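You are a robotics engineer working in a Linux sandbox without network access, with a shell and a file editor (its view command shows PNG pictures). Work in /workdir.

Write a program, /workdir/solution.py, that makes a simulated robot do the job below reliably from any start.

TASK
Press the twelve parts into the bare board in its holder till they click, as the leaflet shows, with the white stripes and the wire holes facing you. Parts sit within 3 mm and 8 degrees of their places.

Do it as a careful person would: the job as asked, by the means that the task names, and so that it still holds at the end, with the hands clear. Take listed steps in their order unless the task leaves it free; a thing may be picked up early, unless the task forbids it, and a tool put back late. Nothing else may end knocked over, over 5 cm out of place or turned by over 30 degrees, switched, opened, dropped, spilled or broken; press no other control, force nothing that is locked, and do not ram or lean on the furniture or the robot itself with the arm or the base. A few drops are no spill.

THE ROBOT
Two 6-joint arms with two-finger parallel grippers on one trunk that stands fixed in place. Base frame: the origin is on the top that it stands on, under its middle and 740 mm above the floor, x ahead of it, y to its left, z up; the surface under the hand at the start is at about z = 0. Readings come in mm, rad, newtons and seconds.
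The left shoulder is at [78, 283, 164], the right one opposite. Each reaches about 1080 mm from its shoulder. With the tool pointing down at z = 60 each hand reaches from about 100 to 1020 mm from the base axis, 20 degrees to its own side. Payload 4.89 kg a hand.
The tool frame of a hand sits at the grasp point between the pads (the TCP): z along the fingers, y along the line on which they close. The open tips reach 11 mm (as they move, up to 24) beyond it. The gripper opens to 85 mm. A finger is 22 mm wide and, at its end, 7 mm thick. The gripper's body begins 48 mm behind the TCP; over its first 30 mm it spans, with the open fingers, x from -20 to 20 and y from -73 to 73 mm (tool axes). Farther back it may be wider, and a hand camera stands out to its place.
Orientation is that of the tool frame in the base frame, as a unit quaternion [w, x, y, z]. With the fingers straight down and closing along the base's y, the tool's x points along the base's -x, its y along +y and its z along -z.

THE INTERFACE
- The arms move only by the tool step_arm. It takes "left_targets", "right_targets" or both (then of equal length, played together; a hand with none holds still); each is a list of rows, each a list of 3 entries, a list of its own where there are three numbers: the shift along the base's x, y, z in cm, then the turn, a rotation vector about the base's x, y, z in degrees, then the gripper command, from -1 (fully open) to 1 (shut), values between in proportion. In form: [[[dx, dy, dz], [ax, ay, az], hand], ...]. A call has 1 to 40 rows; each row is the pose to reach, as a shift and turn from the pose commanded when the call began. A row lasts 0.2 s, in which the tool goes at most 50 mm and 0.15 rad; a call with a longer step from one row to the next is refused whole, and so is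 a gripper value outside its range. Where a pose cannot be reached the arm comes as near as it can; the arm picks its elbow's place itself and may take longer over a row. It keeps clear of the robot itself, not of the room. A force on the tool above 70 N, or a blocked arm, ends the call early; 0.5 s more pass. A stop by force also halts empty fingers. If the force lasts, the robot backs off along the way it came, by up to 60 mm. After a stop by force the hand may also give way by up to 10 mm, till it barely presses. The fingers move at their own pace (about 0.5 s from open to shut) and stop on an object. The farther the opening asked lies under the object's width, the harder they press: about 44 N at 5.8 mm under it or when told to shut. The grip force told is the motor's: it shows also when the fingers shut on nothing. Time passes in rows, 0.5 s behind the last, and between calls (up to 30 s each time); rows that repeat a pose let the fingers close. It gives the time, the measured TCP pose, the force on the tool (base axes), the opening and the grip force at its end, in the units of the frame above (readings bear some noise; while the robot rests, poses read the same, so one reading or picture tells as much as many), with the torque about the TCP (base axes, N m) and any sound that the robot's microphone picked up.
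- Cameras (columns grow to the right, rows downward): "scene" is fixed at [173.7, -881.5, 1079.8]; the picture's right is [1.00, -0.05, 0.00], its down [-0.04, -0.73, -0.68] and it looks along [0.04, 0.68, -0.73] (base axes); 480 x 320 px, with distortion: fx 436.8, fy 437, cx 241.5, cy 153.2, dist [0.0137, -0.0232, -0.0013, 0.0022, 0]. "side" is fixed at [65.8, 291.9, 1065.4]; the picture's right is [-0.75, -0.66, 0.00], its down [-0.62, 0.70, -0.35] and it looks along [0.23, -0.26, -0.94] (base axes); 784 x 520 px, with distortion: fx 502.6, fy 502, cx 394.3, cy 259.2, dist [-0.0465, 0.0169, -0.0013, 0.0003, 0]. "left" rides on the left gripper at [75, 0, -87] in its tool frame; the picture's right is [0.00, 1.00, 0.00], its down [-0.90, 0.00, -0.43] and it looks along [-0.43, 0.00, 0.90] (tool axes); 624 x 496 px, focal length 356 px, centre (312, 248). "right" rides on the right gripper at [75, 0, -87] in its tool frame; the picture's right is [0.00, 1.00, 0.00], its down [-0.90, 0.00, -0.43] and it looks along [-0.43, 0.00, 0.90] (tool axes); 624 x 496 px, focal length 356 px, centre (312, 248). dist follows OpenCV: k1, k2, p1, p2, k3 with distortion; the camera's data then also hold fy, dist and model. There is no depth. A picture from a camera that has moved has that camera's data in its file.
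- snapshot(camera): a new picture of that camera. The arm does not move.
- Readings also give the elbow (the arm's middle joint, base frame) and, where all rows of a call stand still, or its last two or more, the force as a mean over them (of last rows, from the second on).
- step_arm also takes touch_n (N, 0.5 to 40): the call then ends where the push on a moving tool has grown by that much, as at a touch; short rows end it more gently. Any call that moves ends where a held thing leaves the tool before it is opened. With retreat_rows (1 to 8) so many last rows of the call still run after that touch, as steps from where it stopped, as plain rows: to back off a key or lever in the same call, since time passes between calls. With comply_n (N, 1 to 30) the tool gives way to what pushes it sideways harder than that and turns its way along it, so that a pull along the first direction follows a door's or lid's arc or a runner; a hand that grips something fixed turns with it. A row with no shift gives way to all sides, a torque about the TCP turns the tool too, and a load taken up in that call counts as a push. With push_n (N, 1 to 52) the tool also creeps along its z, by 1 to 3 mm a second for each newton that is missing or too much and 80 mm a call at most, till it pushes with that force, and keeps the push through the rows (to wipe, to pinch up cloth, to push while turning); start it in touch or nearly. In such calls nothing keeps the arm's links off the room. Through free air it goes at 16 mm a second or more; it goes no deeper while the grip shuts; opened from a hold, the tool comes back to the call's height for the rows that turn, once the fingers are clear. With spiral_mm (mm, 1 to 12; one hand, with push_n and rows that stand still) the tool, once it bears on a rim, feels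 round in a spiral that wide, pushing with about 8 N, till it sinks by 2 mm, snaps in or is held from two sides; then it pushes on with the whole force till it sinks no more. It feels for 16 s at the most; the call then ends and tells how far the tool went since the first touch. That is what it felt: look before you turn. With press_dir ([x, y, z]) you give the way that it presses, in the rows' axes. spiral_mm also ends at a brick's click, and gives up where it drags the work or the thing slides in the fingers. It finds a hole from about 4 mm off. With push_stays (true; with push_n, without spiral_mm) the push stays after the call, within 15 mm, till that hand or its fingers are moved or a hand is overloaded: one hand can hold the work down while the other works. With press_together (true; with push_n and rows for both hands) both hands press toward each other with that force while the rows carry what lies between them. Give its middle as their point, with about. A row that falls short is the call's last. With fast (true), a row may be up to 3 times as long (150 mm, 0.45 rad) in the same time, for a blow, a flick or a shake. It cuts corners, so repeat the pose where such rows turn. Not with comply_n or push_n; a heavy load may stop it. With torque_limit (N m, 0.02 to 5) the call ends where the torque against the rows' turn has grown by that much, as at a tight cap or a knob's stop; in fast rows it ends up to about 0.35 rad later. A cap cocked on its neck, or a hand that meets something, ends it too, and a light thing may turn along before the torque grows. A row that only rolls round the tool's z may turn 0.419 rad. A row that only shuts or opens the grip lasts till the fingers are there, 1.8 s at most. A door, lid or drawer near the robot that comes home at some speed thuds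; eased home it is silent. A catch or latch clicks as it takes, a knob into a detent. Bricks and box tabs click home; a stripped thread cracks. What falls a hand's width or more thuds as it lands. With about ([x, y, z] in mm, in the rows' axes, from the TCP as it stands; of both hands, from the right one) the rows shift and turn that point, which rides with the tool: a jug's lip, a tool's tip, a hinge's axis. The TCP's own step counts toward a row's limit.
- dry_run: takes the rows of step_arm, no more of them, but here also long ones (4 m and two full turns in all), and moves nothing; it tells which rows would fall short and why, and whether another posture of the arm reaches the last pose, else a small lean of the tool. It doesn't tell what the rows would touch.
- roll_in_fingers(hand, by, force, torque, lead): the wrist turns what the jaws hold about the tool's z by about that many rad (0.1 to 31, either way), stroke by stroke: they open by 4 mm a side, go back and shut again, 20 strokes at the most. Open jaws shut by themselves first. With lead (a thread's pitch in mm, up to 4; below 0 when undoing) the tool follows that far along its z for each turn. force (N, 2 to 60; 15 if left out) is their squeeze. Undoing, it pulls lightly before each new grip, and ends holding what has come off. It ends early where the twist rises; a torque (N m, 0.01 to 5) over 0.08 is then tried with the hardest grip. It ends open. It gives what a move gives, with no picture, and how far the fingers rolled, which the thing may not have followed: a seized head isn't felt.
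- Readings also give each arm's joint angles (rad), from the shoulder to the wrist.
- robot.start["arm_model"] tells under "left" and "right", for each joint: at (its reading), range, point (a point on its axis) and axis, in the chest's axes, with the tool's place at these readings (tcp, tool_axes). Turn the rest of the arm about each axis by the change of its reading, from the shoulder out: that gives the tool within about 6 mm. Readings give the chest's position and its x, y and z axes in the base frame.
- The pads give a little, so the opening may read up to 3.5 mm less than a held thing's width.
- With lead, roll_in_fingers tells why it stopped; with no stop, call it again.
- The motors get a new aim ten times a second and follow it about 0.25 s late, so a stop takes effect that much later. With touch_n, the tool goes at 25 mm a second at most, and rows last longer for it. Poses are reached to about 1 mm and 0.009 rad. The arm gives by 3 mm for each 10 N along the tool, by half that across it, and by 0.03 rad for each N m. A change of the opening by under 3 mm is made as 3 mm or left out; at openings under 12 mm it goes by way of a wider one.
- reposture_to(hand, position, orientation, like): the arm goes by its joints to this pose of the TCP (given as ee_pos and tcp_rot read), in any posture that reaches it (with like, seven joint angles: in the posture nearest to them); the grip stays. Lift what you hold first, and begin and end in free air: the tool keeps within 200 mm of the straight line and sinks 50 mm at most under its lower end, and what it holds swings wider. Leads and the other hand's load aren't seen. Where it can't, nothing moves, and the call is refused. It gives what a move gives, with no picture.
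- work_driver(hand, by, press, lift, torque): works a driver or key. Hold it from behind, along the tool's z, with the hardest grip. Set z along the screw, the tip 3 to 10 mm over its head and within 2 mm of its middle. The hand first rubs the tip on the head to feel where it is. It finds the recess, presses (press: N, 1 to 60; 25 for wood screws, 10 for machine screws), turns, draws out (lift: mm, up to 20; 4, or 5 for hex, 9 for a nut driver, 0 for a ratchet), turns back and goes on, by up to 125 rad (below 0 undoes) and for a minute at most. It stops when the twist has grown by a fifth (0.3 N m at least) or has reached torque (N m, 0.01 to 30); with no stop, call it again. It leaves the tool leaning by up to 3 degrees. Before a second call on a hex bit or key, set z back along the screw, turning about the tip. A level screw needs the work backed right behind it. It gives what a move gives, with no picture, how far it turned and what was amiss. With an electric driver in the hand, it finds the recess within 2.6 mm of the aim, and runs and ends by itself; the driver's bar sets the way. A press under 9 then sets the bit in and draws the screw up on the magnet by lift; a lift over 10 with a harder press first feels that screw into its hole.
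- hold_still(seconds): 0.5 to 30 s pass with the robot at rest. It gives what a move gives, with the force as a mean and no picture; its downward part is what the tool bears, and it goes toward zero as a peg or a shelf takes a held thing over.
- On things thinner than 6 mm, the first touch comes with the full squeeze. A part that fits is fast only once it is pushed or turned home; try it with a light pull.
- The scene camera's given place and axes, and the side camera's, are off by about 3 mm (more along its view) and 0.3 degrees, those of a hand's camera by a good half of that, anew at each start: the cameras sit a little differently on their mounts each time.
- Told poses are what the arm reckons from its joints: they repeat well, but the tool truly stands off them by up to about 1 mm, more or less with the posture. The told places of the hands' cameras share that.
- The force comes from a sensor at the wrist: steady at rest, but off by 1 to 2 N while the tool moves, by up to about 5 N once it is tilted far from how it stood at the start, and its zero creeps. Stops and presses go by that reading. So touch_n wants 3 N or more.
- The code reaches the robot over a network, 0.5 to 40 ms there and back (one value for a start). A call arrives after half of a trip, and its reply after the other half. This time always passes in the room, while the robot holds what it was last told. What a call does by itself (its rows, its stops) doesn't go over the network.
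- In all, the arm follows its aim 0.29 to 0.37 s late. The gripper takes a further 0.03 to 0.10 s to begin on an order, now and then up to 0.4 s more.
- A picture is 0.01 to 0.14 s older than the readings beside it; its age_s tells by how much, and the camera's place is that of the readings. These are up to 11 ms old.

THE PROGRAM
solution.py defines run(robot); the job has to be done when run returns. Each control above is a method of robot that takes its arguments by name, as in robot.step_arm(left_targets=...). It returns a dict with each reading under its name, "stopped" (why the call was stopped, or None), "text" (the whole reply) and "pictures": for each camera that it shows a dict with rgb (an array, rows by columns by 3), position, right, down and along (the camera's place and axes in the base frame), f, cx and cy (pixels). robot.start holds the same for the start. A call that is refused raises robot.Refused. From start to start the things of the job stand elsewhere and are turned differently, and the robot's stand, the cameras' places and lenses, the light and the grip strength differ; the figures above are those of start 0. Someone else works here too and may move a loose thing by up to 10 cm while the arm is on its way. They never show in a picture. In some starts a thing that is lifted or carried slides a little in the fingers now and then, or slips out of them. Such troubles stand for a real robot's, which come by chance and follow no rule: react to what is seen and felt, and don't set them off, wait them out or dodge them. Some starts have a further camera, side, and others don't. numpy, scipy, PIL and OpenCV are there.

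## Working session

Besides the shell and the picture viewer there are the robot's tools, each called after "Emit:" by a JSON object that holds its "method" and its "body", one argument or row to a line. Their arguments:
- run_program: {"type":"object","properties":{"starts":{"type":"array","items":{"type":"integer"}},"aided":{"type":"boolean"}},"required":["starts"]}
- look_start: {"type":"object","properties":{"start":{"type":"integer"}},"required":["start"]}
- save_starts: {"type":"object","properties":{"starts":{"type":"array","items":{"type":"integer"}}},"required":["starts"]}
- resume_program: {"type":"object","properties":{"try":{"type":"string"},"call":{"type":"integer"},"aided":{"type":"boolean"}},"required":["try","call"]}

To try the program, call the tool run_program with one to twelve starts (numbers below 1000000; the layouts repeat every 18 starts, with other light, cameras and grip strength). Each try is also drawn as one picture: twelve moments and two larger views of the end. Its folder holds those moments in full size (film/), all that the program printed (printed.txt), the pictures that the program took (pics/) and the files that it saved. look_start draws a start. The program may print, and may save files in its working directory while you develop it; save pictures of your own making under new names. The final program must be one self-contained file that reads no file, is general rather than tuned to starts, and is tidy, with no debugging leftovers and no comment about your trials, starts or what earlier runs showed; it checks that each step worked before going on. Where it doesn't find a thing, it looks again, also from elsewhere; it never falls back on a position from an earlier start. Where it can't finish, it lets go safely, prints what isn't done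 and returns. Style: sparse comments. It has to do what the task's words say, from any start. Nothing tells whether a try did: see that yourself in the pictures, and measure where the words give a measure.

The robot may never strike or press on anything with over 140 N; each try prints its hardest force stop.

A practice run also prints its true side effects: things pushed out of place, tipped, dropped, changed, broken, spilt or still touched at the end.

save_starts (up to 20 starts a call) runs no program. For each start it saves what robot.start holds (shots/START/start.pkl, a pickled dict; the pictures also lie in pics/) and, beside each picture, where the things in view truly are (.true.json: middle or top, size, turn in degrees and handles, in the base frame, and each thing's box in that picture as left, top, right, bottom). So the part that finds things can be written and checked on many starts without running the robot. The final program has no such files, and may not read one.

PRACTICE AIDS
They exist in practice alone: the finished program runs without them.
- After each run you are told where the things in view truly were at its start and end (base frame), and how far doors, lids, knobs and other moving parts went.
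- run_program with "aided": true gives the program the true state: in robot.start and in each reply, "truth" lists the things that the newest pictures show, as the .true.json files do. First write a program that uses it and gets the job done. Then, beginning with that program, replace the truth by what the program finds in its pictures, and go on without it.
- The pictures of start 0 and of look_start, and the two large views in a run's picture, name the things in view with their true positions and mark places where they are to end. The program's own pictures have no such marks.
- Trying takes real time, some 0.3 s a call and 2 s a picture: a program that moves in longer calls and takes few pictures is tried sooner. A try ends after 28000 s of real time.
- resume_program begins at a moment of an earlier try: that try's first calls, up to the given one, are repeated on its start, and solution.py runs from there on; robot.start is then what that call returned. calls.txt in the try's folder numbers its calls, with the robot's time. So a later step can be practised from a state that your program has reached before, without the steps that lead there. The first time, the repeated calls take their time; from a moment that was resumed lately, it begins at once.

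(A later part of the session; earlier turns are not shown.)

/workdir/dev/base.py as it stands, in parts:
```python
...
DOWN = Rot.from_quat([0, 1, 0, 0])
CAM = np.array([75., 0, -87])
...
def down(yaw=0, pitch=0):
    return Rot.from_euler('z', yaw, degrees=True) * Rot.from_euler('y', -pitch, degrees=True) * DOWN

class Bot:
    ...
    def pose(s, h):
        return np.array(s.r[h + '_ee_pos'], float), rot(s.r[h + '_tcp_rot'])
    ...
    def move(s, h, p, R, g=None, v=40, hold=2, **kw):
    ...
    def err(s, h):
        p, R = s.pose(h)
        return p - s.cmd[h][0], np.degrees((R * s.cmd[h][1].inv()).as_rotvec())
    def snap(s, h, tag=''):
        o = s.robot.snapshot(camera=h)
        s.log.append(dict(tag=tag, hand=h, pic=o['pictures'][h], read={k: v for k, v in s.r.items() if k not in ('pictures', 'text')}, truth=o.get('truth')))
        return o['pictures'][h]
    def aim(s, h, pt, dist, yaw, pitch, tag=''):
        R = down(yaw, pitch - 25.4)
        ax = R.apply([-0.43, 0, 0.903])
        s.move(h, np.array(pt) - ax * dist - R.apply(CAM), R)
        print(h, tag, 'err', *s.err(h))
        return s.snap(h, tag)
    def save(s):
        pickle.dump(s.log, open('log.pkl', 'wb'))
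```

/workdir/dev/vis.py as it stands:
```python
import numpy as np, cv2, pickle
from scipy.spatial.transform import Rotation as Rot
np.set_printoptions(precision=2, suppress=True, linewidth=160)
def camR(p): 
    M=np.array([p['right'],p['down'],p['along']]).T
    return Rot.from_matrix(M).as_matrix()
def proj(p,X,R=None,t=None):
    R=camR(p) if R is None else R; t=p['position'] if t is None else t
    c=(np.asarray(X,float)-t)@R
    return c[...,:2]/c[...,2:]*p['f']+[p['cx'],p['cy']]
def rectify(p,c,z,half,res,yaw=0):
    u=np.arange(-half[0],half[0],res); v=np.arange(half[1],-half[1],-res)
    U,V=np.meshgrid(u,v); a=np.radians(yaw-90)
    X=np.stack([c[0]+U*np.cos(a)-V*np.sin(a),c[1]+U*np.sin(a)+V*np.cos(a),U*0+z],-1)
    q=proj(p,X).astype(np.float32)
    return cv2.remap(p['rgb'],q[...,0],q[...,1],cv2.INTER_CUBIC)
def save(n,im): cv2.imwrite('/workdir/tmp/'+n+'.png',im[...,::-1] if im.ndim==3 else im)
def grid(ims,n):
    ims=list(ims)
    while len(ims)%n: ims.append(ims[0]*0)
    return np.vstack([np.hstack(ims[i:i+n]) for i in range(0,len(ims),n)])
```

View /workdir/tmp/a.png

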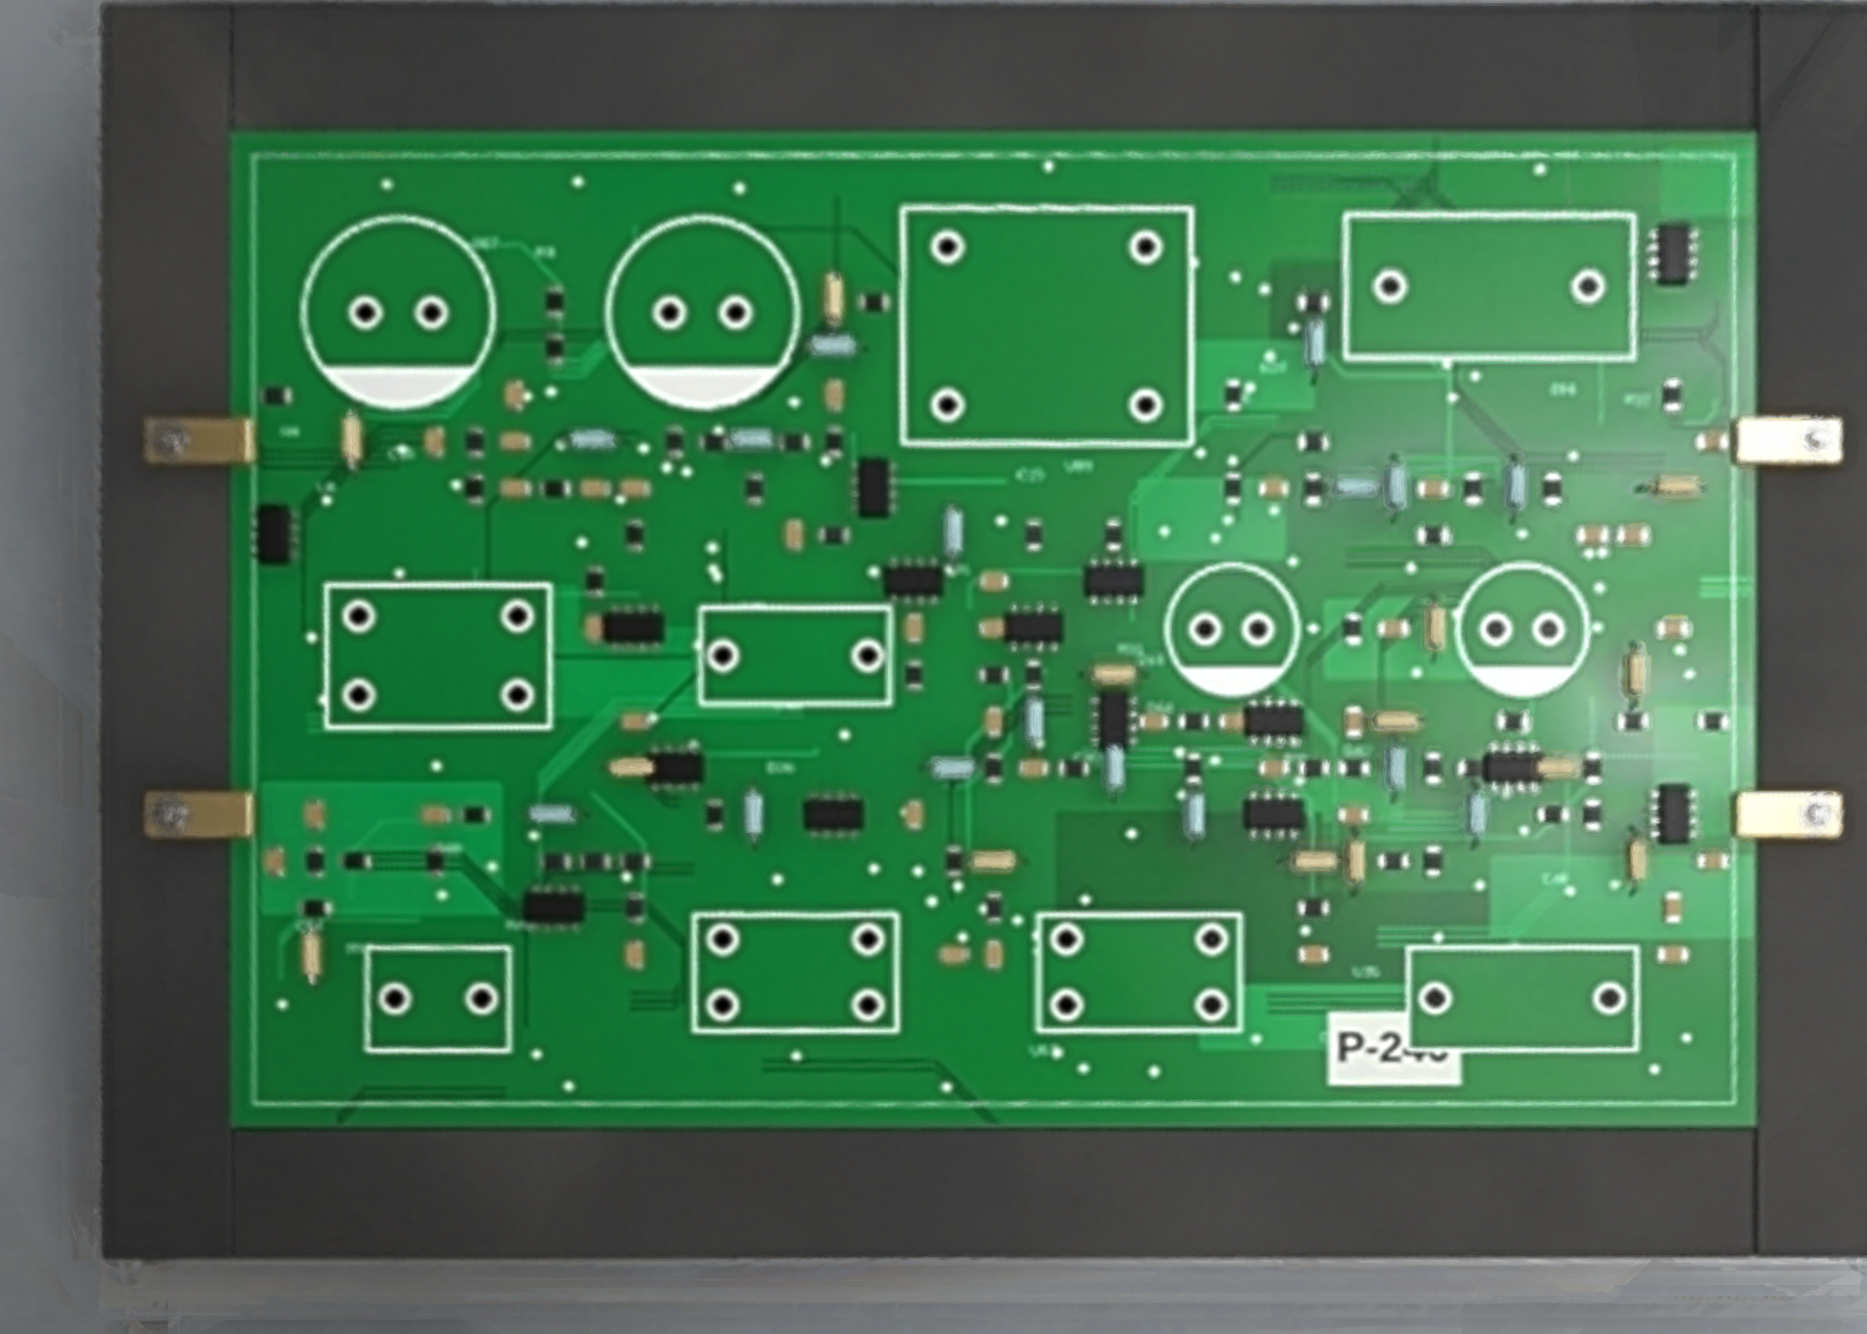

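```bash
cd /workdir; cat > dev/board0.py <<'EOF'
from scipy.optimize import least_squares
BOARD_Z = 30.0
SITES = [('black', -90, 48, 5, 0), ('black', -44, 48, 5, 0), ('transformer', 8, 46, 15, 12), ('sink', 75, 52, 15, 0),
         ('choke', -84, -4, 12, 6), ('film', -30, -4, 11, 0), ('brown', 36, 0, 4, 0), ('brown', 80, 0, 4, 0),
         ('relay', -30, -52, 11, 5), ('relay', 22, -52, 11, 5), ('orange', -84, -56, 6.6, 0), ('grey', 80, -56, 13.2, 0)]
HOLES = np.array([(x + i * a, y + j * b, 0.) for _, x, y, a, b in SITES for j in ((-1, 1) if b else (0,)) for i in (-1, 1)])

def frame(p=(0, 0, 0), R=None):
    T = np.eye(4); T[:3, 3] = p
    if R is not None: T[:3, :3] = R.as_matrix() if isinstance(R, Rot) else R
    return T
def flat(x, y, z, a):
    return frame((x, y, z), Rot.from_rotvec([0, 0, a]))
def twist(v):
    return frame(v[:3], Rot.from_rotvec(v[3:]))
def apply(T, X):
    return np.asarray(X, float) @ T[:3, :3].T + T[:3, 3]
inv = np.linalg.inv
def heading(T): return np.arctan2(T[1, 0], T[0, 0])

class View:
    def __init__(s, pic, fix=np.eye(4)):
        s.rgb = pic['rgb']; s.f = pic['f']; s.c = np.array([pic['cx'], pic['cy']])
        s.told = frame(pic['position'], Rot.from_matrix(np.array([pic['right'], pic['down'], pic['along']]).T))
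        s.T = s.told @ fix
    def project(s, X, T=None):
        c = apply(inv(s.T if T is None else T), X)
        return c[..., :2] / np.maximum(c[..., 2:], 1e-3) * s.f + s.c
    def sample(s, X, img=None):
        q = s.project(X).astype(np.float32)
        return cv2.remap(s.rgb if img is None else img, q[..., 0], q[..., 1], cv2.INTER_CUBIC)
    def plan(s, T, hx, hy, res):
        U, V = np.meshgrid(np.arange(-round(hx / res), round(hx / res) + 1) * res, np.arange(-round(hy / res), round(hy / res) + 1) * res)
        return s.sample(apply(T, np.stack([U, V, 0 * U], -1))), U, V

def ring(res):
    n = round(2.8 / res); g = np.arange(-n, n + 1) * res; r = np.hypot(*np.meshgrid(g, g))
    return cv2.GaussianBlur(np.where(r < 1.3, 0, np.where(r < 2.2, 1, .3)).astype(np.float32), (0, 0), .34 / res), n

def ring_score(view, T, hx, hy, res):
    im, U, V = view.plan(T, hx, hy, res); t, n = ring(res)
    return cv2.matchTemplate(im.astype(np.float32) @ np.float32([.5, .2, .3]), t, cv2.TM_CCOEFF_NORMED), U[n:-n, n:-n], V[n:-n, n:-n]

def find_holes(view, board, reach=3.):
    ids, px = [], []
    for k, h in enumerate(HOLES):
        T = board @ frame(h)
        m, U, V = ring_score(view, T, reach + 2.8, reach + 2.8, .2)
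        j, i = np.unravel_index(m.argmax(), m.shape)
        if m[j, i] < .8 or not (0 < i < m.shape[1] - 1 and 0 < j < m.shape[0] - 1): continue
        du = .1 * (m[j, i - 1] - m[j, i + 1]) / (m[j, i - 1] - 2 * m[j, i] + m[j, i + 1])
        dv = .1 * (m[j - 1, i] - m[j + 1, i]) / (m[j - 1, i] - 2 * m[j, i] + m[j + 1, i])
        ids.append(k); px.append(view.project(apply(T, [U[j, i] + du, V[j, i] + dv, 0])))
    return np.array(ids, int), np.array(px).reshape(-1, 2)

def green_patch(view, c=(300, 0)):
    im, U, V = view.plan(flat(*c, BOARD_Z, 0), 250, 450, 2.)
    r, g, b = im.astype(float).transpose(2, 0, 1)
    m = ((g > 1.25 * r + 5) & (g > 1.15 * b + 5)).astype(np.uint8)
    m = cv2.morphologyEx(m, cv2.MORPH_CLOSE, np.ones((5, 5)))
    n, lab, st, cen = cv2.connectedComponentsWithStats(m)
    k = 1 + st[1:, 4].argmax()
    return np.array([U[lab == k].mean() + c[0], V[lab == k].mean() + c[1]])

def match_board(view, c):
    m, U, V = ring_score(view, flat(*c, BOARD_Z, 0), 170, 200, .4)
    peak = (m > .75) & (m >= cv2.dilate(m, np.ones((9, 9))))
    P = (U[peak] + c[0]) + 1j * (V[peak] + c[1]); H = HOLES[:, 0] + 1j * HOLES[:, 1]
    best = (0, None)
    for a in np.radians(np.arange(0, 360, 1.)):
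        d = (P[:, None] - H * np.exp(1j * a)).ravel()
        from scipy.spatial import cKDTree
        xy = np.c_[d.real, d.imag]
        n = cKDTree(xy).query_ball_point(xy, 2.5, return_length=True)
        k = n.argmax()
        if n[k] > best[0]:
            o = d[abs(d - d[k]) < 2.5].mean(); best = (n[k], flat(o.real, o.imag, BOARD_Z, a))
    return best

def calibrate(views, board, free_z=False):
    obs = [find_holes(v, board, 4.) for v in views]
    n = len(views)
    def res(x):
        B = board @ flat(x[0], x[1], x[3], x[2] / 100); r = [x[3:4] / (10 if free_z else .3), x[4:7] / 2, x[7:10] / 1.5, x[10:] / .15]
        for k, (v, (ids, px)) in enumerate(zip(views, obs)):
            e = x[4:10] + x[10 + 6 * k:16 + 6 * k]
            r.append((v.project(apply(B, HOLES[ids]), v.told @ twist(np.r_[e[:3], e[3:] / 300])) - px).ravel() / .15)
        return np.concatenate(r)
    x = least_squares(res, np.zeros(10 + 6 * n), loss='soft_l1').x
    print('cal', [len(o[0]) for o in obs], x[:10], abs(x[10:]).max())
    return board @ flat(x[0], x[1], x[3], x[2] / 100), twist(np.r_[x[4:7], x[7:10] / 300])
EOF
cat > tmp/t.py <<'EOF'
exec(open('dev/base.py').read()); exec(open('dev/board0.py').read())
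import time
L=pickle.load(open('runs/003_start0/log.pkl','rb'))
for h in ('right','left'):
    V=[View(l['pic']) for l in L if l['tag']=='board' and l['hand']==h]
    t=time.time()
    c=green_patch(V[0]); n,B=match_board(V[0],c); print(c,n,B[:3,3],np.degrees(heading(B)),time.time()-t)
    for it in range(2):
        B,fix=calibrate(V,B,True)
        for v in V: v.T=v.told@fix
        print(B[:3,3],np.degrees(heading(B)),time.time()-t)
EOF
python3 tmp/t.py
```

```text
[308.6   22.26] 32 [310.44  19.19  30.  ] -91.0 0.4125685691833496
cal [32, 32, 32, 32, 32, 32, 32, 32, 32, 32] [-0.37 -0.35  1.67  1.44  0.64 -1.23 -4.61 -1.13 -0.27 -1.41] 0.4500051316845914
[310.1   19.56  31.44] -90.04222278378839 1.0079107284545898
cal [32, 32, 32, 32, 32, 32, 32, 31, 32, 32] [-0.   -0.   -0.   -0.    0.64 -1.24 -4.6  -1.14 -0.28 -1.41] 0.4512740129033602
[310.1   19.56  31.44] -90.04274462028451 1.5422542095184326
[304.94  25.48] 32 [308.54  20.06  30.  ] -90.00000000000001 0.3352317810058594
cal [32, 32, 32, 32, 32, 32, 32] [ 0.49  0.81 -0.18  0.07 -0.1   0.37 -3.13 -0.7  -0.48  0.54] 0.43418634845816867
[309.35  19.58  30.07] -90.10213153952496 0.6454644203186035
cal [32, 32, 32, 32, 32, 32, 32] [-0.   -0.    0.    0.   -0.1   0.38 -3.13 -0.69 -0.48  0.54] 0.43453442738856185
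[309.35  19.58  30.07] -90.10067256242888 0.9309248924255371
```

```bash
cd /workdir; cat > dev/e2.py <<'EOF'
# name, width gripped along own x, height above its base
KIND = {'black': ('black capacitor', 27, 43), 'transformer': ('yellow transformer', 42, 34), 'sink': ('heat sink', 42, 36), 'choke': ('copper choke', 32, 34),
        'film': ('red film capacitor', 27, 20), 'brown': ('brown capacitor', 18, 26), 'relay': ('blue relay', 29, 22), 'orange': ('orange terminal block', 20, 20), 'grey': ('grey terminal block', 33, 20)}
GRID = {'left': {'black': (-68, 38, 0), 'relay': (0, 38, 0), 'transformer': (68, 38, 90), 'orange': (-68, -38, 0), 'brown': (0, -38, 90), 'choke': (68, -38, 0)},
        'right': {'sink': (-68, 38, 0), 'brown': (0, 38, 0), 'black': (68, 38, -90), 'film': (-68, -38, 90), 'grey': (0, -38, 0), 'relay': (68, -38, 0)}}
def gcmd(w): return float(np.clip(1 - 2 * w / 85, -1, 1))
def true_trays(things):
    out = {}
    for side, ref in (('left', 'orange'), ('right', 'grey')):
        t = [t for t in things if t['name'] == KIND[ref][0]][0]
        T = flat(*t['centre'][:2], 0, np.radians(t['yaw'])) @ inv(flat(*GRID[side][ref][:2], 0, 0))
        A, Bq = [], []
        for k, g in GRID[side].items():
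            p = apply(T, [g[0], g[1], 0])[:2]
            c = [np.array(t['centre'][:2]) for t in things if t['name'] == KIND[k][0] and np.hypot(*(t['centre'][:2] - p)) < 10]
            if c: A.append(g[0] + 1j * g[1]); Bq.append(c[0][0] + 1j * c[0][1])
        A = np.array(A); Bq = np.array(Bq)
        a = np.angle(((Bq - Bq.mean()) * (A - A.mean()).conj()).sum()); o = Bq.mean() - A.mean() * np.exp(1j * a)
        out[side] = flat(o.real, o.imag, 0, a)
    return out
def cal(b, h, B):
    V = []
    for yaw, pitch, dist, off in [(0,25,200,(0,0)),(0,25,330,(-90,40)),(0,25,330,(90,-40)),(0,0,240,(0,0)),(0,50,220,(0,0)),(90,25,200,(0,0)),(90,45,200,(0,0)),(90,0,300,(0,40)),(-90,25,200,(0,0)),(-90,45,200,(0,0))]:
        V.append(View(b.aim(h, apply(B, [*off, 0]) + down(yaw).apply([-15, 0, 0]), dist, yaw, pitch, 'board')))
    n, B = match_board(V[0], B[:2, 3])
    B, fix = calibrate(V, B, True)
    print(h, B[:3, 3], np.degrees(heading(B)))
    return B, fix
def run(robot):
    b = Bot(robot)
    trays = true_trays(robot.start['truth']['things'] if isinstance(robot.start['truth'], dict) else robot.start['truth'])
    PARK = {'left': [400, 450, 330], 'right': [400, -450, 330]}
    for h in PARK:
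        b.move(h, [*b.cmd[h][0][:2], 350], DOWN); b.move(h, PARK[h], DOWN)
    c = green_patch(View(b.aim('right', [300, -50, 30], 420, 0, 10, 'over')))
    B0 = flat(*c, BOARD_Z, -np.pi / 2)
    Bs = {}
    for h in ('right', 'left'):
        Bs[h] = cal(b, h, B0)
        p = apply(Bs[h][0], [8, 46, 0])
        b.move(h, [p[0], p[1], 70], DOWN, g=1)
        b.move(h, [p[0], p[1], 45], DOWN, v=2, touch_n=4); print('touch', b.pose(h)[0], b.r[h + '_wrist_force'])
        b.snap(h, 'touch')
        b.move(h, [p[0], p[1], 200], DOWN, g=-1)
        b.move(h, PARK[h], DOWN)
    pickle.dump((Bs, trays), open('cal.pkl', 'wb')); print(Bs)
    b.save()
    order = ['left', 'right', 'left', 'right', 'left', 'right', 'left', 'right', 'left', 'right', 'left', 'right']
    for (k, x, y, _, _), h in list(zip(SITES, order)):
        o = 'left' if h == 'right' else 'right'
        g = GRID[h][k]; P = trays[h] @ flat(g[0], g[1], 13, np.radians(g[2]))
        yaw = np.degrees(heading(P)) + 90; yaw = (yaw + 180) % 360 - 180
        name, w, H = KIND[k]
        zt = H + 24 - 15
        print('==', k, h, P[:3, 3], yaw)
        b.move(h, [*P[:2, 3], 170], down(yaw), g=gcmd(w + 24))
        b.move(h, [*P[:2, 3], 13 + zt + 35], down(yaw)); b.snap(h, 'pre ' + k)
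        b.move(h, [*P[:2, 3], 13 + zt], down(yaw), v=15); b.snap(h, 'at ' + k)
        b.move(h, [*P[:2, 3], 13 + zt], down(yaw), g=1, hold=4)
        print('grip', b.r[h + '_opening'], b.r[h + '_finger_force'], b.r[h + '_wrist_force'], b.r[h + '_wrist_torque'], *b.err(h)); b.snap(h, 'grip ' + k)
        b.move(h, [*P[:2, 3], 170], down(yaw), v=25)
        s = 1 if h == 'left' else -1
        q = np.array([350, s * 60, 230.])
        b.move(h, q, DOWN); b.snap(h, 'held ' + k)
        tgt = q - [0, 0, zt - H / 2]
        for yw in (0, s * 45):
            b.move(h, q, down(-s * 45 if yw else 0))
            R = down(s * 90, 50); ax = R.apply([-0.43, 0, 0.903])
            b.move(o, tgt - ax * 190 + [0, 0, -25] - R.apply(CAM), R); b.snap(o, 'side ' + k)
        b.move(h, q, down(-s * 90)); b.snap(o, 'side ' + k)
        b.move(o, PARK[o], DOWN)
        B = Bs[h][0]; p = apply(B, [x, y, 0]); R = down(np.degrees(heading(B)) + 90)
        b.move(h, [p[0], p[1], 170], R)
        b.move(h, [p[0], p[1], 31 + zt + 12], R); b.snap(h, 'hover ' + k)
        for dz in (7, 5, 3, 1, -1, -3, -5):
            b.move(h, [p[0], p[1], 31 + zt + dz], R, v=3)
            print(dz, b.pose(h)[0] - [p[0], p[1], 31 + zt], b.r[h + '_wrist_force'], b.r[h + '_wrist_torque'])
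            if b.r[h + '_wrist_force'][2] > 28: break
        b.snap(h, 'in ' + k)
        b.move(h, b.pose(h)[0], R, g=gcmd(w + 12), hold=3)
        b.move(h, [p[0], p[1], 170], R); b.snap(h, 'after ' + k)
        b.move(h, PARK[h], DOWN, g=-1)
        b.save()
EOF
cat dev/base.py dev/board0.py dev/e2.py > solution.py
```

```text
(no output)
```

Emit:
{"method": "run_program", "body": {
  "starts": [8],
  "aided": true
}}

```text
start 8: the program ran to its end; ended at 648 s after 460 calls; force stops 0; side effects: none; picture: runs/004_start8/film.png
truly, at the start (base frame, mm): black capacitor middle [309.0, 402.0, 31.0], turned -65.0 degrees; black capacitor middle [376.0, -338.0, 31.0], turned -168.0 degrees; yellow transformer middle [366.0, 278.0, 27.0], turned 25.0 degrees; heat sink middle [348.0, -205.0, 28.0], turned -78.0 degrees; copper choke middle [297.0, 246.0, 26.0], turned -65.0 degrees; red film capacitor middle [274.0, -221.0, 19.0], turned 12.0 degrees; brown capacitor middle [269.0, 308.0, 23.0], turned 25.0 degrees; brown capacitor middle [362.0, -272.0, 23.0], turned -78.0 degrees; blue relay middle [338.0, 340.0, 21.0], turned -65.0 degrees; blue relay middle [302.0, -354.0, 21.0], turned -78.0 degrees; orange terminal block middle [240.0, 370.0, 20.0], turned -65.0 degrees; grey terminal block middle [288.0, -287.0, 20.0], turned -78.0 degrees; leaflet middle [577.0, 1.0, 133.0], turned -91.0 degrees; right parts tray middle [325.0, -280.0, 6.0], turned -78.0 degrees
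truly, at the end (base frame, mm): black capacitor middle [358.0, 110.0, 50.0], turned -90.0 degrees; black capacitor middle [384.0, -19.0, 43.0], turned -44.0 degrees; yellow transformer middle [356.0, 12.0, 46.0], turned -90.0 degrees; heat sink middle [358.0, -61.0, 40.0], turned -59.0 degrees; copper choke middle [307.0, 103.0, 50.0], turned -90.0 degrees; red film capacitor middle [306.0, 50.0, 38.0], turned -89.0 degrees; brown capacitor middle [354.0, 82.0, 46.0], turned 158.0 degrees; brown capacitor middle [310.0, -60.0, 42.0], turned -90.0 degrees; blue relay middle [258.0, 50.0, 40.0], turned -90.0 degrees; blue relay middle [259.0, -1.0, 44.0], turned -90.0 degrees; orange terminal block middle [240.0, 370.0, 20.0], turned -65.0 degrees; grey terminal block middle [254.0, -60.0, 39.0], turned -90.0 degrees; left parts tray middle [303.0, 324.0, 6.0], turned -65.0 degrees; right parts tray middle [325.0, -280.0, 6.0], turned -78.0 degrees
0.02]
3 [-0.71  0.34  3.9 ] [-3.0, 1.5, 4.8] [0.17, 0.15, -0.01]
1 [-0.71  0.24  3.9 ] [-4.3, 2.4, 10.1] [0.21, 0.19, -0.03]
-1 [-0.71  0.14  3.7 ] [-5.3, 3.6, 15.6] [0.23, 0.23, -0.02]
  !! None ['heard: snap']
-3 [-1.31  0.64  2.8 ] [-6.2, 4.2, 18.3] [0.29, 0.17, 0.01]
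-5 [-1.31  0.64  2.8 ] [-7.5, 5.3, 24.5] [0.28, 0.16, 0.01]
== relay right [ 301.85 -353.88   13.  ] 11.909341178093086
grip 28.7 27.1 [-0.4, 0.3, 0.2] [-0.06, -0.04, 0.01] [-0.35  0.78 -0.2 ] [-0.1  -0.13  0.14]
7 [-0.06  0.62  6.7 ] [-0.5, -0.1, 0.1] [0.0, -0.07, 0.02]
5 [-0.06  0.52  5.4 ] [-1.1, -0.7, 3.0] [-0.01, -0.07, 0.02]
3 [-0.06  0.62  5.4 ] [-1.7, -1.4, 8.4] [-0.13, 0.04, 0.02]
1 [0.04 0.62 5.4 ] [-2.6, -2.6, 14.0] [-0.14, 0.08, 0.03]
-1 [0.04 0.62 5.4 ] [-2.5, -0.7, 18.2] [-0.18, 0.08, 0.02]
-3 [0.04 0.62 5.3 ] [-3.1, -1.4, 20.9] [-0.18, 0.05, 0.02]
-5 [0.04 0.52 5.3 ] [-4.2, -3.1, 26.6] [-0.11, 0.05, 0.01]
== orange left [240.19 369.85  13.  ] 24.748688904055598
  !! None ["left hand out of reach, approached as far as the arm can: row 1 (row 1: the arm would meet the robot's body; short by 14.0 mm and 0.0 rad)"]
  !! None ["left hand out of reach, approached as far as the arm can: row 1 (row 1: the arm would meet the robot's body; short by 14.0 mm and 0.0 rad)"]
  !! None ["left hand out of reach, approached as far as the arm can: row 1 (row 1: the arm would meet the robot's body; short by 37.0 mm and 0.0 rad)"]
grip 0.0 21.4 [-0.4, 0.0, 0.1] [0.01, -0.06, 0.0] [0. 0. 0.] [0. 0. 0.]
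7 [-0.18  0.74  7.1 ] [0.0, 0.1, 0.2] [-0.01, 0.0, 0.0]
5 [-0.08  0.64  4.9 ] [-0.2, 0.4, 0.4] [-0.05, -0.03, 0.01]
3 [0.02 0.84 3.9 ] [-0.2, 0.1, 0.3] [-0.01, -0.03, -0.01]
1 [-0.28  0.94  1.9 ] [0.2, -0.4, 0.2] [0.07, 0.03, -0.01]
-1 [-0.18  1.04  0.  ] [-0.1, -0.3, 0.3] [0.05, -0.02, 0.0]
-3 [-0.18  0.74 -2.1 ] [0.4, -0.1, 0.3] [0.01, 0.06, 0.0]
-5 [ 0.02  0.84 -4.3 ] [0.1, -0.5, 0.2] [0.08, 0.0, 0.0]
== grey right [ 287.82 -287.34   13.  ] 11.909341178093086
grip 32.7 28.0 [-0.6, -0.1, 0.3] [0.02, -0.1, 0.01] [-0.62  0.74 -0.1 ] [0.11 0.01 0.02]
7 [-0.71 -0.08  7.2 ] [-1.1, 0.0, -0.1] [-0.04, -0.07, 0.03]
5 [-0.91 -0.08  5.  ] [-3.3, -2.3, 0.4] [-0.02, -0.1, 0.02]
3 [-1.01 -0.08  4.9 ] [-2.5, -1.7, 5.9] [-0.05, -0.04, 0.01]
1 [-1.01 -0.08  4.8 ] [-3.8, -2.5, 11.1] [-0.09, -0.09, 0.0]
-1 [-1.01  0.02  4.6 ] [-5.0, -3.8, 16.9] [-0.09, -0.05, 0.0]
  !! None ['heard: snap']
-3 [-1.21 -0.18  3.8 ] [-6.9, -6.6, 21.0] [-0.07, 0.0, 0.01]
-5 [-1.11 -0.18  3.7 ] [-10.5, -6.9, 25.9] [-0.18, 0.05, -0.02]
```

```bash
cd /workdir; grep -v " err " runs/004_start8/printed.txt | cut -c1-170 | head -150
```

```text
cal [30, 32, 27, 29, 30, 32, 32, 29, 32, 32] [-0.42  0.81  0.08  0.76  0.87  0.61 -0.35 -0.71 -0.64  2.36] 1.0013262179262228
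right [311.14  20.22  30.76] -89.95337912297538
  !! stopped in row 10 (right hand): the force on the tool changed by as much as was asked; the commanded pose now lies on the row's line, as far along as the tool got ["
touch [357.3  12.5  54.2] [-0.1, -0.5, 0.5]
cal [31, 32, 27, 31, 31, 32, 29, 32, 32, 32] [-0.74 -1.26  0.06 -0.66  0.8  -1.4   1.07  0.12 -0.01  0.33] 0.8368422058664868
left [310.53  19.29  29.34] -89.96771672846684
  !! stopped in row 10 (left hand): the force on the tool changed by as much as was asked; the commanded pose now lies on the row's line, as far along as the tool got ["s
touch [356.3  11.   53.9] [-0.1, -0.3, 1.3]
{'right': (array([[  0.  ,   1.  ,   0.  , 311.14],
       [ -1.  ,   0.  ,   0.  ,  20.22],
       [  0.  ,   0.  ,   1.  ,  30.76],
       [  0.  ,   0.  ,   0.  ,   1.  ]]), array([[ 1.  , -0.01, -0.  ,  0.87],
       [ 0.01,  1.  ,  0.  ,  0.61],
       [ 0.  , -0.  ,  1.  , -0.35],
       [ 0.  ,  0.  ,  0.  ,  1.  ]])), 'left': (array([[  0.  ,   1.  ,   0.  , 310.53],
       [ -1.  ,   0.  ,   0.  ,  19.29],
       [  0.  ,   0.  ,   1.  ,  29.34],
       [  0.  ,   0.  ,   0.  ,   1.  ]]), array([[ 1.  , -0.  , -0.  ,  0.8 ],
       [ 0.  ,  1.  , -0.  , -1.4 ],
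       [ 0.  ,  0.  ,  1.  ,  1.07],
       [ 0.  ,  0.  ,  0.  ,  1.  ]]))}
== black left [309.21 401.66  13.  ] 24.748688904055598
grip 26.7 27.5 [-0.2, -0.6, 1.2] [0.06, -0.03, 0.0] [ 0.49 -0.06  0.2 ] [0.2  0.16 0.07]
7 [0.12 0.38 7.1 ] [1.0, -0.2, 0.2] [0.02, 0.15, 0.01]
5 [0.22 0.58 4.9 ] [-0.1, -0.3, -0.1] [0.05, 0.0, 0.0]
3 [-0.08  0.48  3.  ] [0.3, 0.2, -0.3] [0.06, 0.1, 0.0]
1 [0.12 0.48 2.5 ] [-0.7, 0.6, 4.7] [0.12, 0.14, 0.0]
-1 [0.22 0.58 2.2 ] [-1.7, 0.9, 7.9] [0.15, 0.17, 0.0]
-3 [0.32 0.48 2.1 ] [-2.9, 1.5, 12.9] [0.18, 0.21, -0.01]
  !! None ['heard: snap']
-5 [-0.28  0.78  1.1 ] [-6.2, 3.6, 16.8] [0.17, 0.18, 0.01]
== black right [ 376.21 -338.19   13.  ] -78.09065882190691
grip 26.7 27.8 [-0.4, -0.2, -0.2] [0.02, -0.06, 0.01] [-1.01 -0.11  0.5 ] [0.16 0.02 0.27]
  !! stopped in row 4 (right hand): the held thing left the tool; the commanded pose is now the measured one ['heard: thud', 'stopped in row 4 (right hand): the held thin
7 [0.09 0.14 6.6 ] [-0.5, -0.5, 0.0] [0.06, -0.07, 0.01]
5 [0.09 0.14 4.7 ] [-0.4, -0.1, 0.0] [0.02, -0.04, 0.01]
3 [-0.11  0.14  2.8 ] [-0.7, -0.6, -0.2] [0.08, -0.09, 0.0]
1 [-0.01  0.14  0.8 ] [-0.2, -0.5, -0.1] [0.07, -0.02, 0.01]
-1 [-0.11  0.04 -1.2 ] [0.0, -0.2, -0.1] [0.04, 0.01, 0.01]
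-3 [-0.21  0.04 -3.2 ] [-0.5, -0.1, 0.1] [0.01, -0.06, 0.0]
-5 [-0.11  0.24 -5.1 ] [-0.8, -0.4, -0.1] [0.05, -0.11, 0.01]
== transformer left [366.14 278.15  13.  ] 114.7486889040556
grip 41.9 27.5 [-0.7, -0.3, 0.5] [0.09, -0.05, 0.0] [ 0.26 -0.05  0.5 ] [-0.1   0.06  0.  ]
7 [ 0.27 -0.62  7.3 ] [-0.1, -0.5, -0.9] [0.08, -0.01, 0.01]
5 [ 0.27 -0.42  5.4 ] [0.0, -0.3, -0.9] [0.04, -0.01, 0.0]
3 [ 0.17 -0.02  4.6 ] [-1.7, 1.8, 4.5] [0.04, 0.03, 0.0]
1 [-0.13 -0.02  2.5 ] [-1.8, 1.4, 3.0] [0.08, 0.01, -0.01]
-1 [-0.23  0.08  2.4 ] [-1.9, 1.9, 8.4] [0.03, 0.05, -0.01]
-3 [-0.13 -0.02  2.3 ] [-3.1, 2.6, 13.4] [0.11, 0.06, 0.0]
  !! None ['heard: snap']
-5 [-0.83  0.58  1.3 ] [-5.9, 4.9, 16.8] [0.19, 0.07, 0.02]
== sink right [ 348.15 -205.12   13.  ] 11.909341178093086
grip 41.9 27.7 [-0.6, 0.1, -0.2] [-0.02, -0.09, 0.0] [-0.25  0.22  0.9 ] [-0.24  0.09 -0.09]
7 [ 1.39  1.74 15.3 ] [-4.1, -0.4, 21.4] [0.33, -0.12, 0.06]
5 [ 1.29  1.44 13.4 ] [-4.0, 0.5, 21.4] [0.36, -0.09, 0.06]
3 [ 0.89  1.44 11.1 ] [-3.7, 1.0, 21.4] [0.35, -0.09, 0.06]
1 [0.79 1.24 9.1 ] [-4.1, 0.5, 21.5] [0.39, -0.08, 0.08]
-1 [1.09 1.44 6.8 ] [-4.5, -1.2, 21.0] [0.34, -0.11, 0.06]
-3 [1.09 1.04 5.9 ] [-4.4, 0.3, 22.3] [0.38, -0.11, 0.07]
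-5 [0.99 1.14 3.2 ] [-3.2, 0.6, 22.1] [0.36, -0.13, 0.06]
== choke left [297.12 246.34  13.  ] 24.748688904055598
grip 30.0 27.3 [0.3, -0.7, 1.1] [0.06, 0.03, 0.01] [-0.02 -0.34  0.6 ] [0.06 0.25 0.21]
7 [ 0.12 -0.89  7.7 ] [-0.4, -0.7, 0.3] [0.1, -0.06, 0.0]
5 [-0.18 -0.89  6.2 ] [-0.8, 0.1, 3.6] [0.07, 0.0, 0.0]
3 [-0.18 -0.79  6.1 ] [-2.1, 1.2, 9.2] [0.06, 0.02, -0.01]
1 [-0.08 -0.79  6.1 ] [-3.3, 2.4, 14.8] [0.02, 0.07, -0.02]
-1 [-0.08 -0.79  6.1 ] [-4.8, 3.3, 20.7] [0.03, 0.07, -0.03]
-3 [-0.08 -0.79  6.1 ] [-5.9, 4.0, 26.1] [0.07, 0.13, -0.04]
-5 [ 0.02 -0.89  6.1 ] [-7.1, 4.6, 31.3] [0.17, 0.15, 0.0]
== film right [ 273.79 -220.81   13.  ] 101.90934117809309
grip 26.7 28.2 [-0.6, 0.1, 0.2] [-0.04, -0.07, 0.01] [0.01 0.31 0.5 ] [-0.06 -0.25  0.02]
  !! stopped in row 14 (right hand): the held thing left the tool; the commanded pose is now the measured one ['heard: thud', 'stopped in row 14 (right hand): the held th
  !! None ['heard: snap']
7 [ 0.28  0.08 15.3 ] [-4.3, -4.5, 22.7] [-0.17, 0.04, 0.01]
5 [ 0.38  0.28 15.2 ] [-5.4, -5.8, 27.8] [-0.16, 0.05, 0.03]
3 [ 0.58  0.38 15.2 ] [-5.9, -6.9, 32.6] [-0.2, 0.08, 0.04]
== brown left [268.66 308.09  13.  ] 114.7486889040556
grip 18.2 28.0 [0.1, -0.9, -0.1] [0.14, -0.02, 0.0] [-0.46 -0.39  0.4 ] [-0.41 -0.01  0.41]
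  !! stopped in row 7 (left hand): the held thing left the tool; the commanded pose is now the measured one ['heard: thud', 'stopped in row 7 (left hand): the held thing 
7 [-0.05  0.21  6.8 ] [-0.3, -0.4, 0.8] [0.06, -0.04, 0.0]
5 [-0.05 -0.09  5.4 ] [-0.2, -0.6, 0.4] [0.09, -0.04, -0.01]
3 [-0.05  0.01  3.7 ] [-0.3, -0.2, 0.1] [0.04, -0.05, 0.0]
1 [-0.05  0.01  1.5 ] [0.0, -0.6, 0.0] [0.09, -0.02, -0.01]
-1 [-0.15  0.21 -0.4 ] [-0.1, -1.0, 0.4] [0.15, -0.01, 0.01]
-3 [-0.05  0.01 -2.5 ] [-0.2, -0.7, 0.2] [0.1, -0.03, -0.01]
-5 [-0.15  0.01 -4.9 ] [0.0, -0.3, 0.3] [0.05, -0.01, 0.0]
== brown right [ 362.18 -271.66   13.  ] 11.909341178093086
grip 18.2 28.0 [-0.6, -0.3, -0.1] [0.02, -0.08, 0.0] [-0.58  0.46 -0.3 ] [ 0.02 -0.23  0.14]
7 [-0.61 -0.12  7.  ] [-0.6, 0.1, -0.2] [-0.02, -0.09, 0.01]
5 [-0.71 -0.02  4.9 ] [-0.5, -0.5, -0.2] [0.07, -0.06, 0.01]
3 [-0.71  0.08  2.9 ] [-1.1, -0.5, -0.3] [0.02, -0.07, 0.01]
1 [-0.81  0.18  2.1 ] [-2.0, -0.8, 3.6] [-0.01, -0.05, 0.01]
-1 [-0.71  0.28  2.  ] [-2.4, -1.8, 7.7] [-0.03, -0.01, 0.01]
-3 [-0.71  0.28  1.9 ] [-3.3, -2.9, 13.4] [-0.04, 0.07, 0.0]
  !! None ['heard: snap']
-5 [-1.41 -0.12  0.9 ] [-6.3, -5.2, 16.5] [-0.06, 0.03, -0.05]
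== relay left [337.68 339.91  13.  ] 24.748688904055598
grip 28.7 27.5 [0.1, -0.6, 0.4] [0.08, 0.0, -0.02] [-0.68 -0.41  0.1 ] [ 0.16 -0.2  -0.04]
7 [-0.31 -0.16  6.7 ] [-0.7, -0.2, 0.7] [0.05, 0.06, -0.01]
5 [-0.61  0.04  6.3 ] [-2.0, 1.2, 5.4] [0.07, 0.05, -0.02]
3 [-0.71  0.34  3.9 ] [-3.0, 1.5, 4.8] [0.17, 0.15, -0.01]
1 [-0.71  0.24  3.9 ] [-4.3, 2.4, 10.1] [0.21, 0.19, -0.03]
-1 [-0.71  0.14  3.7 ] [-5.3, 3.6, 15.6] [0.23, 0.23, -0.02]
  !! None ['heard: snap']
-3 [-1.31  0.64  2.8 ] [-6.2, 4.2, 18.3] [0.29, 0.17, 0.01]
-5 [-1.31  0.64  2.8 ] [-7.5, 5.3, 24.5] [0.28, 0.16, 0.01]
== relay right [ 301.85 -353.88   13.  ] 11.909341178093086
grip 28.7 27.1 [-0.4, 0.3, 0.2] [-0.06, -0.04, 0.01] [-0.35  0.78 -0.2 ] [-0.1  -0.13  0.14]
7 [-0.06  0.62  6.7 ] [-0.5, -0.1, 0.1] [0.0, -0.07, 0.02]
5 [-0.06  0.52  5.4 ] [-1.1, -0.7, 3.0] [-0.01, -0.07, 0.02]
3 [-0.06  0.62  5.4 ] [-1.7, -1.4, 8.4] [-0.13, 0.04, 0.02]
1 [0.04 0.62 5.4 ] [-2.6, -2.6, 14.0] [-0.14, 0.08, 0.03]
-1 [0.04 0.62 5.4 ] [-2.5, -0.7, 18.2] [-0.18, 0.08, 0.02]
-3 [0.04 0.62 5.3 ] [-3.1, -1.4, 20.9] [-0.18, 0.05, 0.02]
-5 [0.04 0.52 5.3 ] [-4.2, -3.1, 26.6] [-0.11, 0.05, 0.01]
== orange left [240.19 369.85  13.  ] 24.748688904055598
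  !! None ["left hand out of reach, approached as far as the arm can: row 1 (row 1: the arm would meet the robot's body; short by 14.0 mm and 0.0 rad)"]
  !! None ["left hand out of reach, approached as far as the arm can: row 1 (row 1: the arm would meet the robot's body; short by 14.0 mm and 0.0 rad)"]
  !! None ["left hand out of reach, approached as far as the arm can: row 1 (row 1: the arm would meet the robot's body; short by 37.0 mm and 0.0 rad)"]
grip 0.0 21.4 [-0.4, 0.0, 0.1] [0.01, -0.06, 0.0] [0. 0. 0.] [0. 0. 0.]
7 [-0.18  0.74  7.1 ] [0.0, 0.1, 0.2] [-0.01, 0.0, 0.0]
5 [-0.08  0.64  4.9 ] [-0.2, 0.4, 0.4] [-0.05, -0.03, 0.01]
3 [0.02 0.84 3.9 ] [-0.2, 0.1, 0.3] [-0.01, -0.03, -0.01]
1 [-0.28  0.94  1.9 ] [0.2, -0.4, 0.2] [0.07, 0.03, -0.01]
-1 [-0.18  1.04  0.  ] [-0.1, -0.3, 0.3] [0.05, -0.02, 0.0]
-3 [-0.18  0.74 -2.1 ] [0.4, -0.1, 0.3] [0.01, 0.06, 0.0]
-5 [ 0.02  0.84 -4.3 ] [0.1, -0.5, 0.2] [0.08, 0.0, 0.0]
== grey right [ 287.82 -287.34   13.  ] 11.909341178093086
grip 32.7 28.0 [-0.6, -0.1, 0.3] [0.02, -0.1, 0.01] [-0.62  0.74 -0.1 ] [0.11 0.01 0.02]
7 [-0.71 -0.08  7.2 ] [-1.1, 0.0, -0.1] [-0.04, -0.07, 0.03]
5 [-0.91 -0.08  5.  ] [-3.3, -2.3, 0.4] [-0.02, -0.1, 0.02]
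3 [-1.01 -0.08  4.9 ] [-2.5, -1.7, 5.9] [-0.05, -0.04, 0.01]
1 [-1.01 -0.08  4.8 ] [-3.8, -2.5, 11.1] [-0.09, -0.09, 0.0]
-1 [-1.01  0.02  4.6 ] [-5.0, -3.8, 16.9] [-0.09, -0.05, 0.0]
  !! None ['heard: snap']
-3 [-1.21 -0.18  3.8 ] [-6.9, -6.6, 21.0] [-0.07, 0.0, 0.01]
-5 [-1.11 -0.18  3.7 ] [-10.5, -6.9, 25.9] [-0.18, 0.05, -0.02]
```

View /workdir/runs/004_start8/film.png

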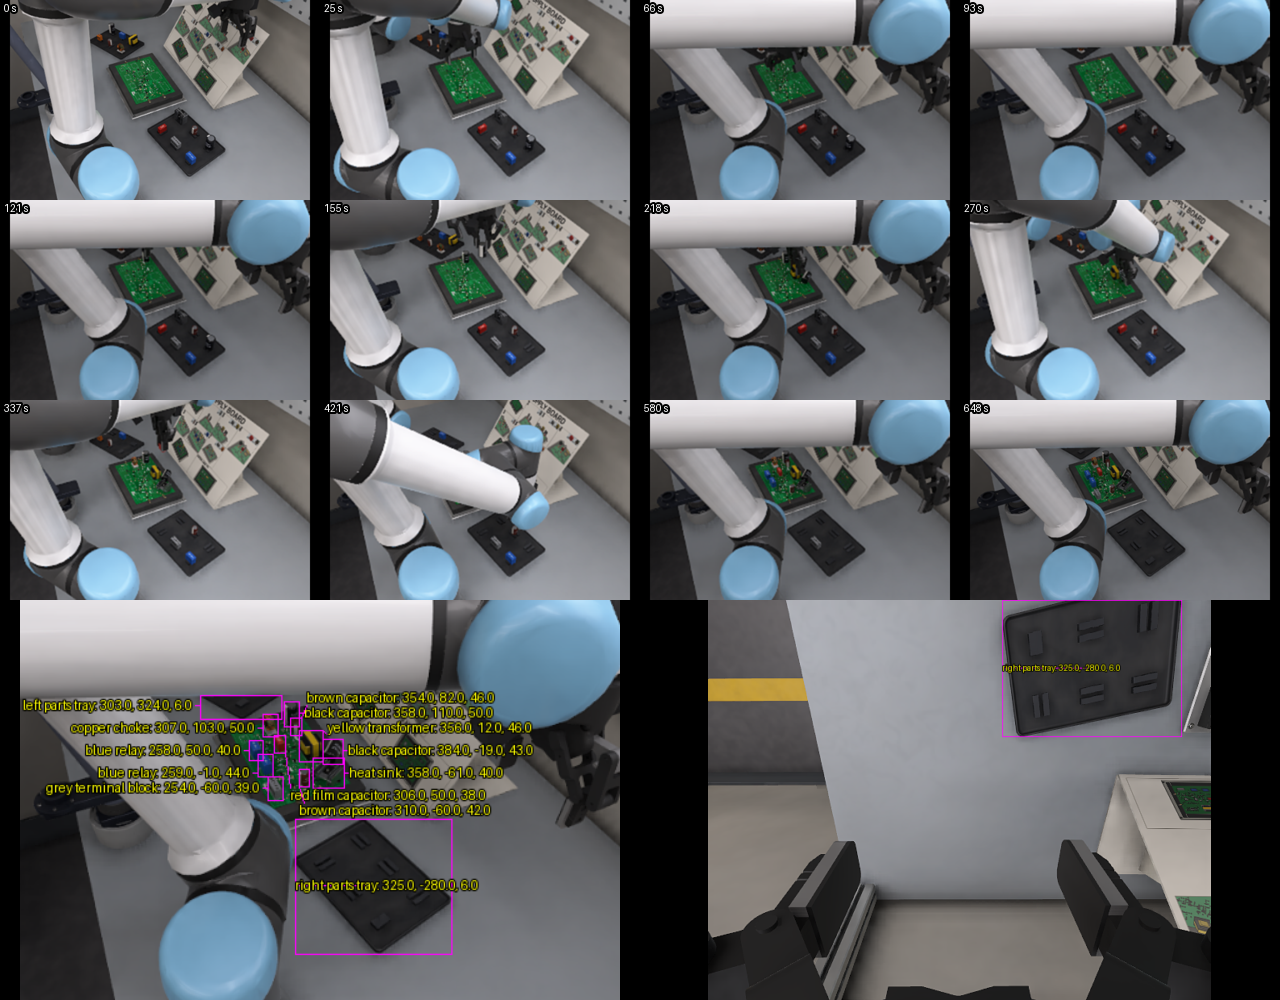

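```bash
cd /workdir; grep "left the tool" runs/004_start8/printed.txt | cut -c1-400; grep "force on the tool ch" runs/004_start8/printed.txt | head -1;  cat > tmp/t.py <<'EOF'
import sys; sys.path.insert(0,'dev')
from vis import *
L=pickle.load(open('runs/004_start8/log.pkl','rb'))
def lab(im,t):
    im=np.ascontiguousarray(im); cv2.putText(im,t,(3,14),0,.5,(255,255,0),1); return im
S=[l for l in L if l['tag'].startswith('side')]
ims=[]
for l in S:
    o='left' if l['hand']=='right' else 'right'
    q=proj(l['pic'],np.array(l['read'][o+'_ee_pos'])-[0,0,25]).astype(int)
    im=l['pic']['rgb'][q[1]-70:q[1]+70,q[0]-60:q[0]+60][::-1,::-1]
    ims.append(lab(cv2.resize(im,None,fx=2.5,fy=2.5,interpolation=cv2.INTER_CUBIC),l['tag']))
keep=[0,2,3,4,5,7,8,11]
save('a',grid([ims[3*k+j] for k in keep for j in range(3)],6))
S=[l for l in L if l['tag'].startswith('hover')]
save('b',grid([lab(l['pic']['rgb'][100:440,112:512][::-1,::-1],l['tag']) for l in S],4))
print(L[-1]['truth'])
EOF
python3 tmp/t.py
```

```text
  !! stopped in row 4 (right hand): the held thing left the tool; the commanded pose is now the measured one ['heard: thud', 'stopped in row 4 (right hand): the held thing left the tool; the commanded pose is now the measured one']
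  !! stopped in row 14 (right hand): the held thing left the tool; the commanded pose is now the measured one ['heard: thud', 'stopped in row 14 (right hand): the held thing left the tool; the commanded pose is now the measured one']
  !! stopped in row 7 (left hand): the held thing left the tool; the commanded pose is now the measured one ['heard: thud', 'stopped in row 7 (left hand): the held thing left the tool; the commanded pose is now the measured one']
  !! stopped in row 10 (right hand): the force on the tool changed by as much as was asked; the commanded pose now lies on the row's line, as far along as the tool got ["stopped in row 10 (right hand): the force on the tool changed by as much as was asked; the commanded pose now lies on the row's line, as far along as the tool got"]
[{'name': 'black capacitor', 'centre': [358.0, 110.0, 50.0], 'size': [27.0, 27.0, 49.0], 'yaw': -90.0, 'tilt': 0, 'foot_top_z': [26.0, 75.0]}, {'name': 'black capacitor', 'centre': [384.0, -19.0, 43.0], 'size': [27.0, 27.0, 49.0], 'yaw': -44.0, 'tilt': 91, 'foot_top_z': [24.0, 62.0]}, {'name': 'yellow transformer', 'centre': [356.0, 12.0, 46.0], 'size': [42.0, 34.0, 40.0], 'yaw': -90.0, 'tilt': 0, 'foot_top_z': [26.0, 66.0]}, {'name': 'heat sink', 'centre': [358.0, -61.0, 40.0], 'size': [42.0, 20.0, 42.0], 'yaw': -59.0, 'tilt': 90, 'foot_top_z': [30.0, 50.0]}, {'name': 'copper choke', 'centre': [307.0, 103.0, 50.0], 'size': [32.0, 20.0, 40.0], 'yaw': -90.0, 'tilt': 0, 'foot_top_z': [30.0, 70.0]}, {'name': 'red film capacitor', 'centre': [306.0, 50.0, 38.0], 'size': [27.0, 13.0, 26.0], 'yaw': -89.0, 'tilt': 0, 'foot_top_z': [26.0, 51.0]}, {'name': 'brown capacitor', 'centre': [354.0, 82.0, 46.0], 'size': [18.0, 18.0, 32.0], 'yaw': 158.0, 'tilt': 180, 'foot_top_z': [30.0, 63.0]}, {'name':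 'brown capacitor', 'centre': [310.0, -60.0, 42.0], 'size': [18.0, 18.0, 32.0], 'yaw': -90.0, 'tilt': 0, 'foot_top_z': [26.0, 58.0]}, {'name': 'blue relay', 'centre': [258.0, 50.0, 40.0], 'size': [29.0, 16.0, 28.0], 'yaw': -90.0, 'tilt': 0, 'foot_top_z': [26.0, 54.0]}, {'name': 'blue relay', 'centre': [259.0, -1.0, 44.0], 'size': [29.0, 16.0, 28.0], 'yaw': -90.0, 'tilt': 0, 'foot_top_z': [30.0, 59.0]}, {'name': 'orange terminal block', 'centre': [240.0, 370.0, 20.0], 'size': [20.0, 14.0, 26.0], 'yaw': -65.0, 'tilt': 0, 'foot_top_z': [7.0, 33.0]}, {'name': 'grey terminal block', 'centre': [254.0, -60.0, 39.0], 'size': [33.0, 14.0, 26.0], 'yaw': -90.0, 'tilt': 0, 'foot_top_z': [26.0, 52.0]}, {'name': 'right parts tray', 'centre': [325.0, -280.0, 6.0], 'size': [210.0, 150.0, 11.0], 'yaw': -78.0, 'tilt': 0, 'foot_top_z': [0.0, 11.0]}, {'name': 'leaflet', 'centre': [577.0, 1.0, 133.0], 'size': [420.0, 193.0, 265.0], 'yaw': -91.0, 'tilt': 0, 'foot_top_z': [0.0, 265.0]}, {'name': 'left parts tray', 'centre': [303.0, 324.0, 6.0], 'size': [210.0, 150.0, 11.0], 'yaw': -65.0, 'tilt': 0, 'foot_top_z': [0.0, 11.0]}]
```

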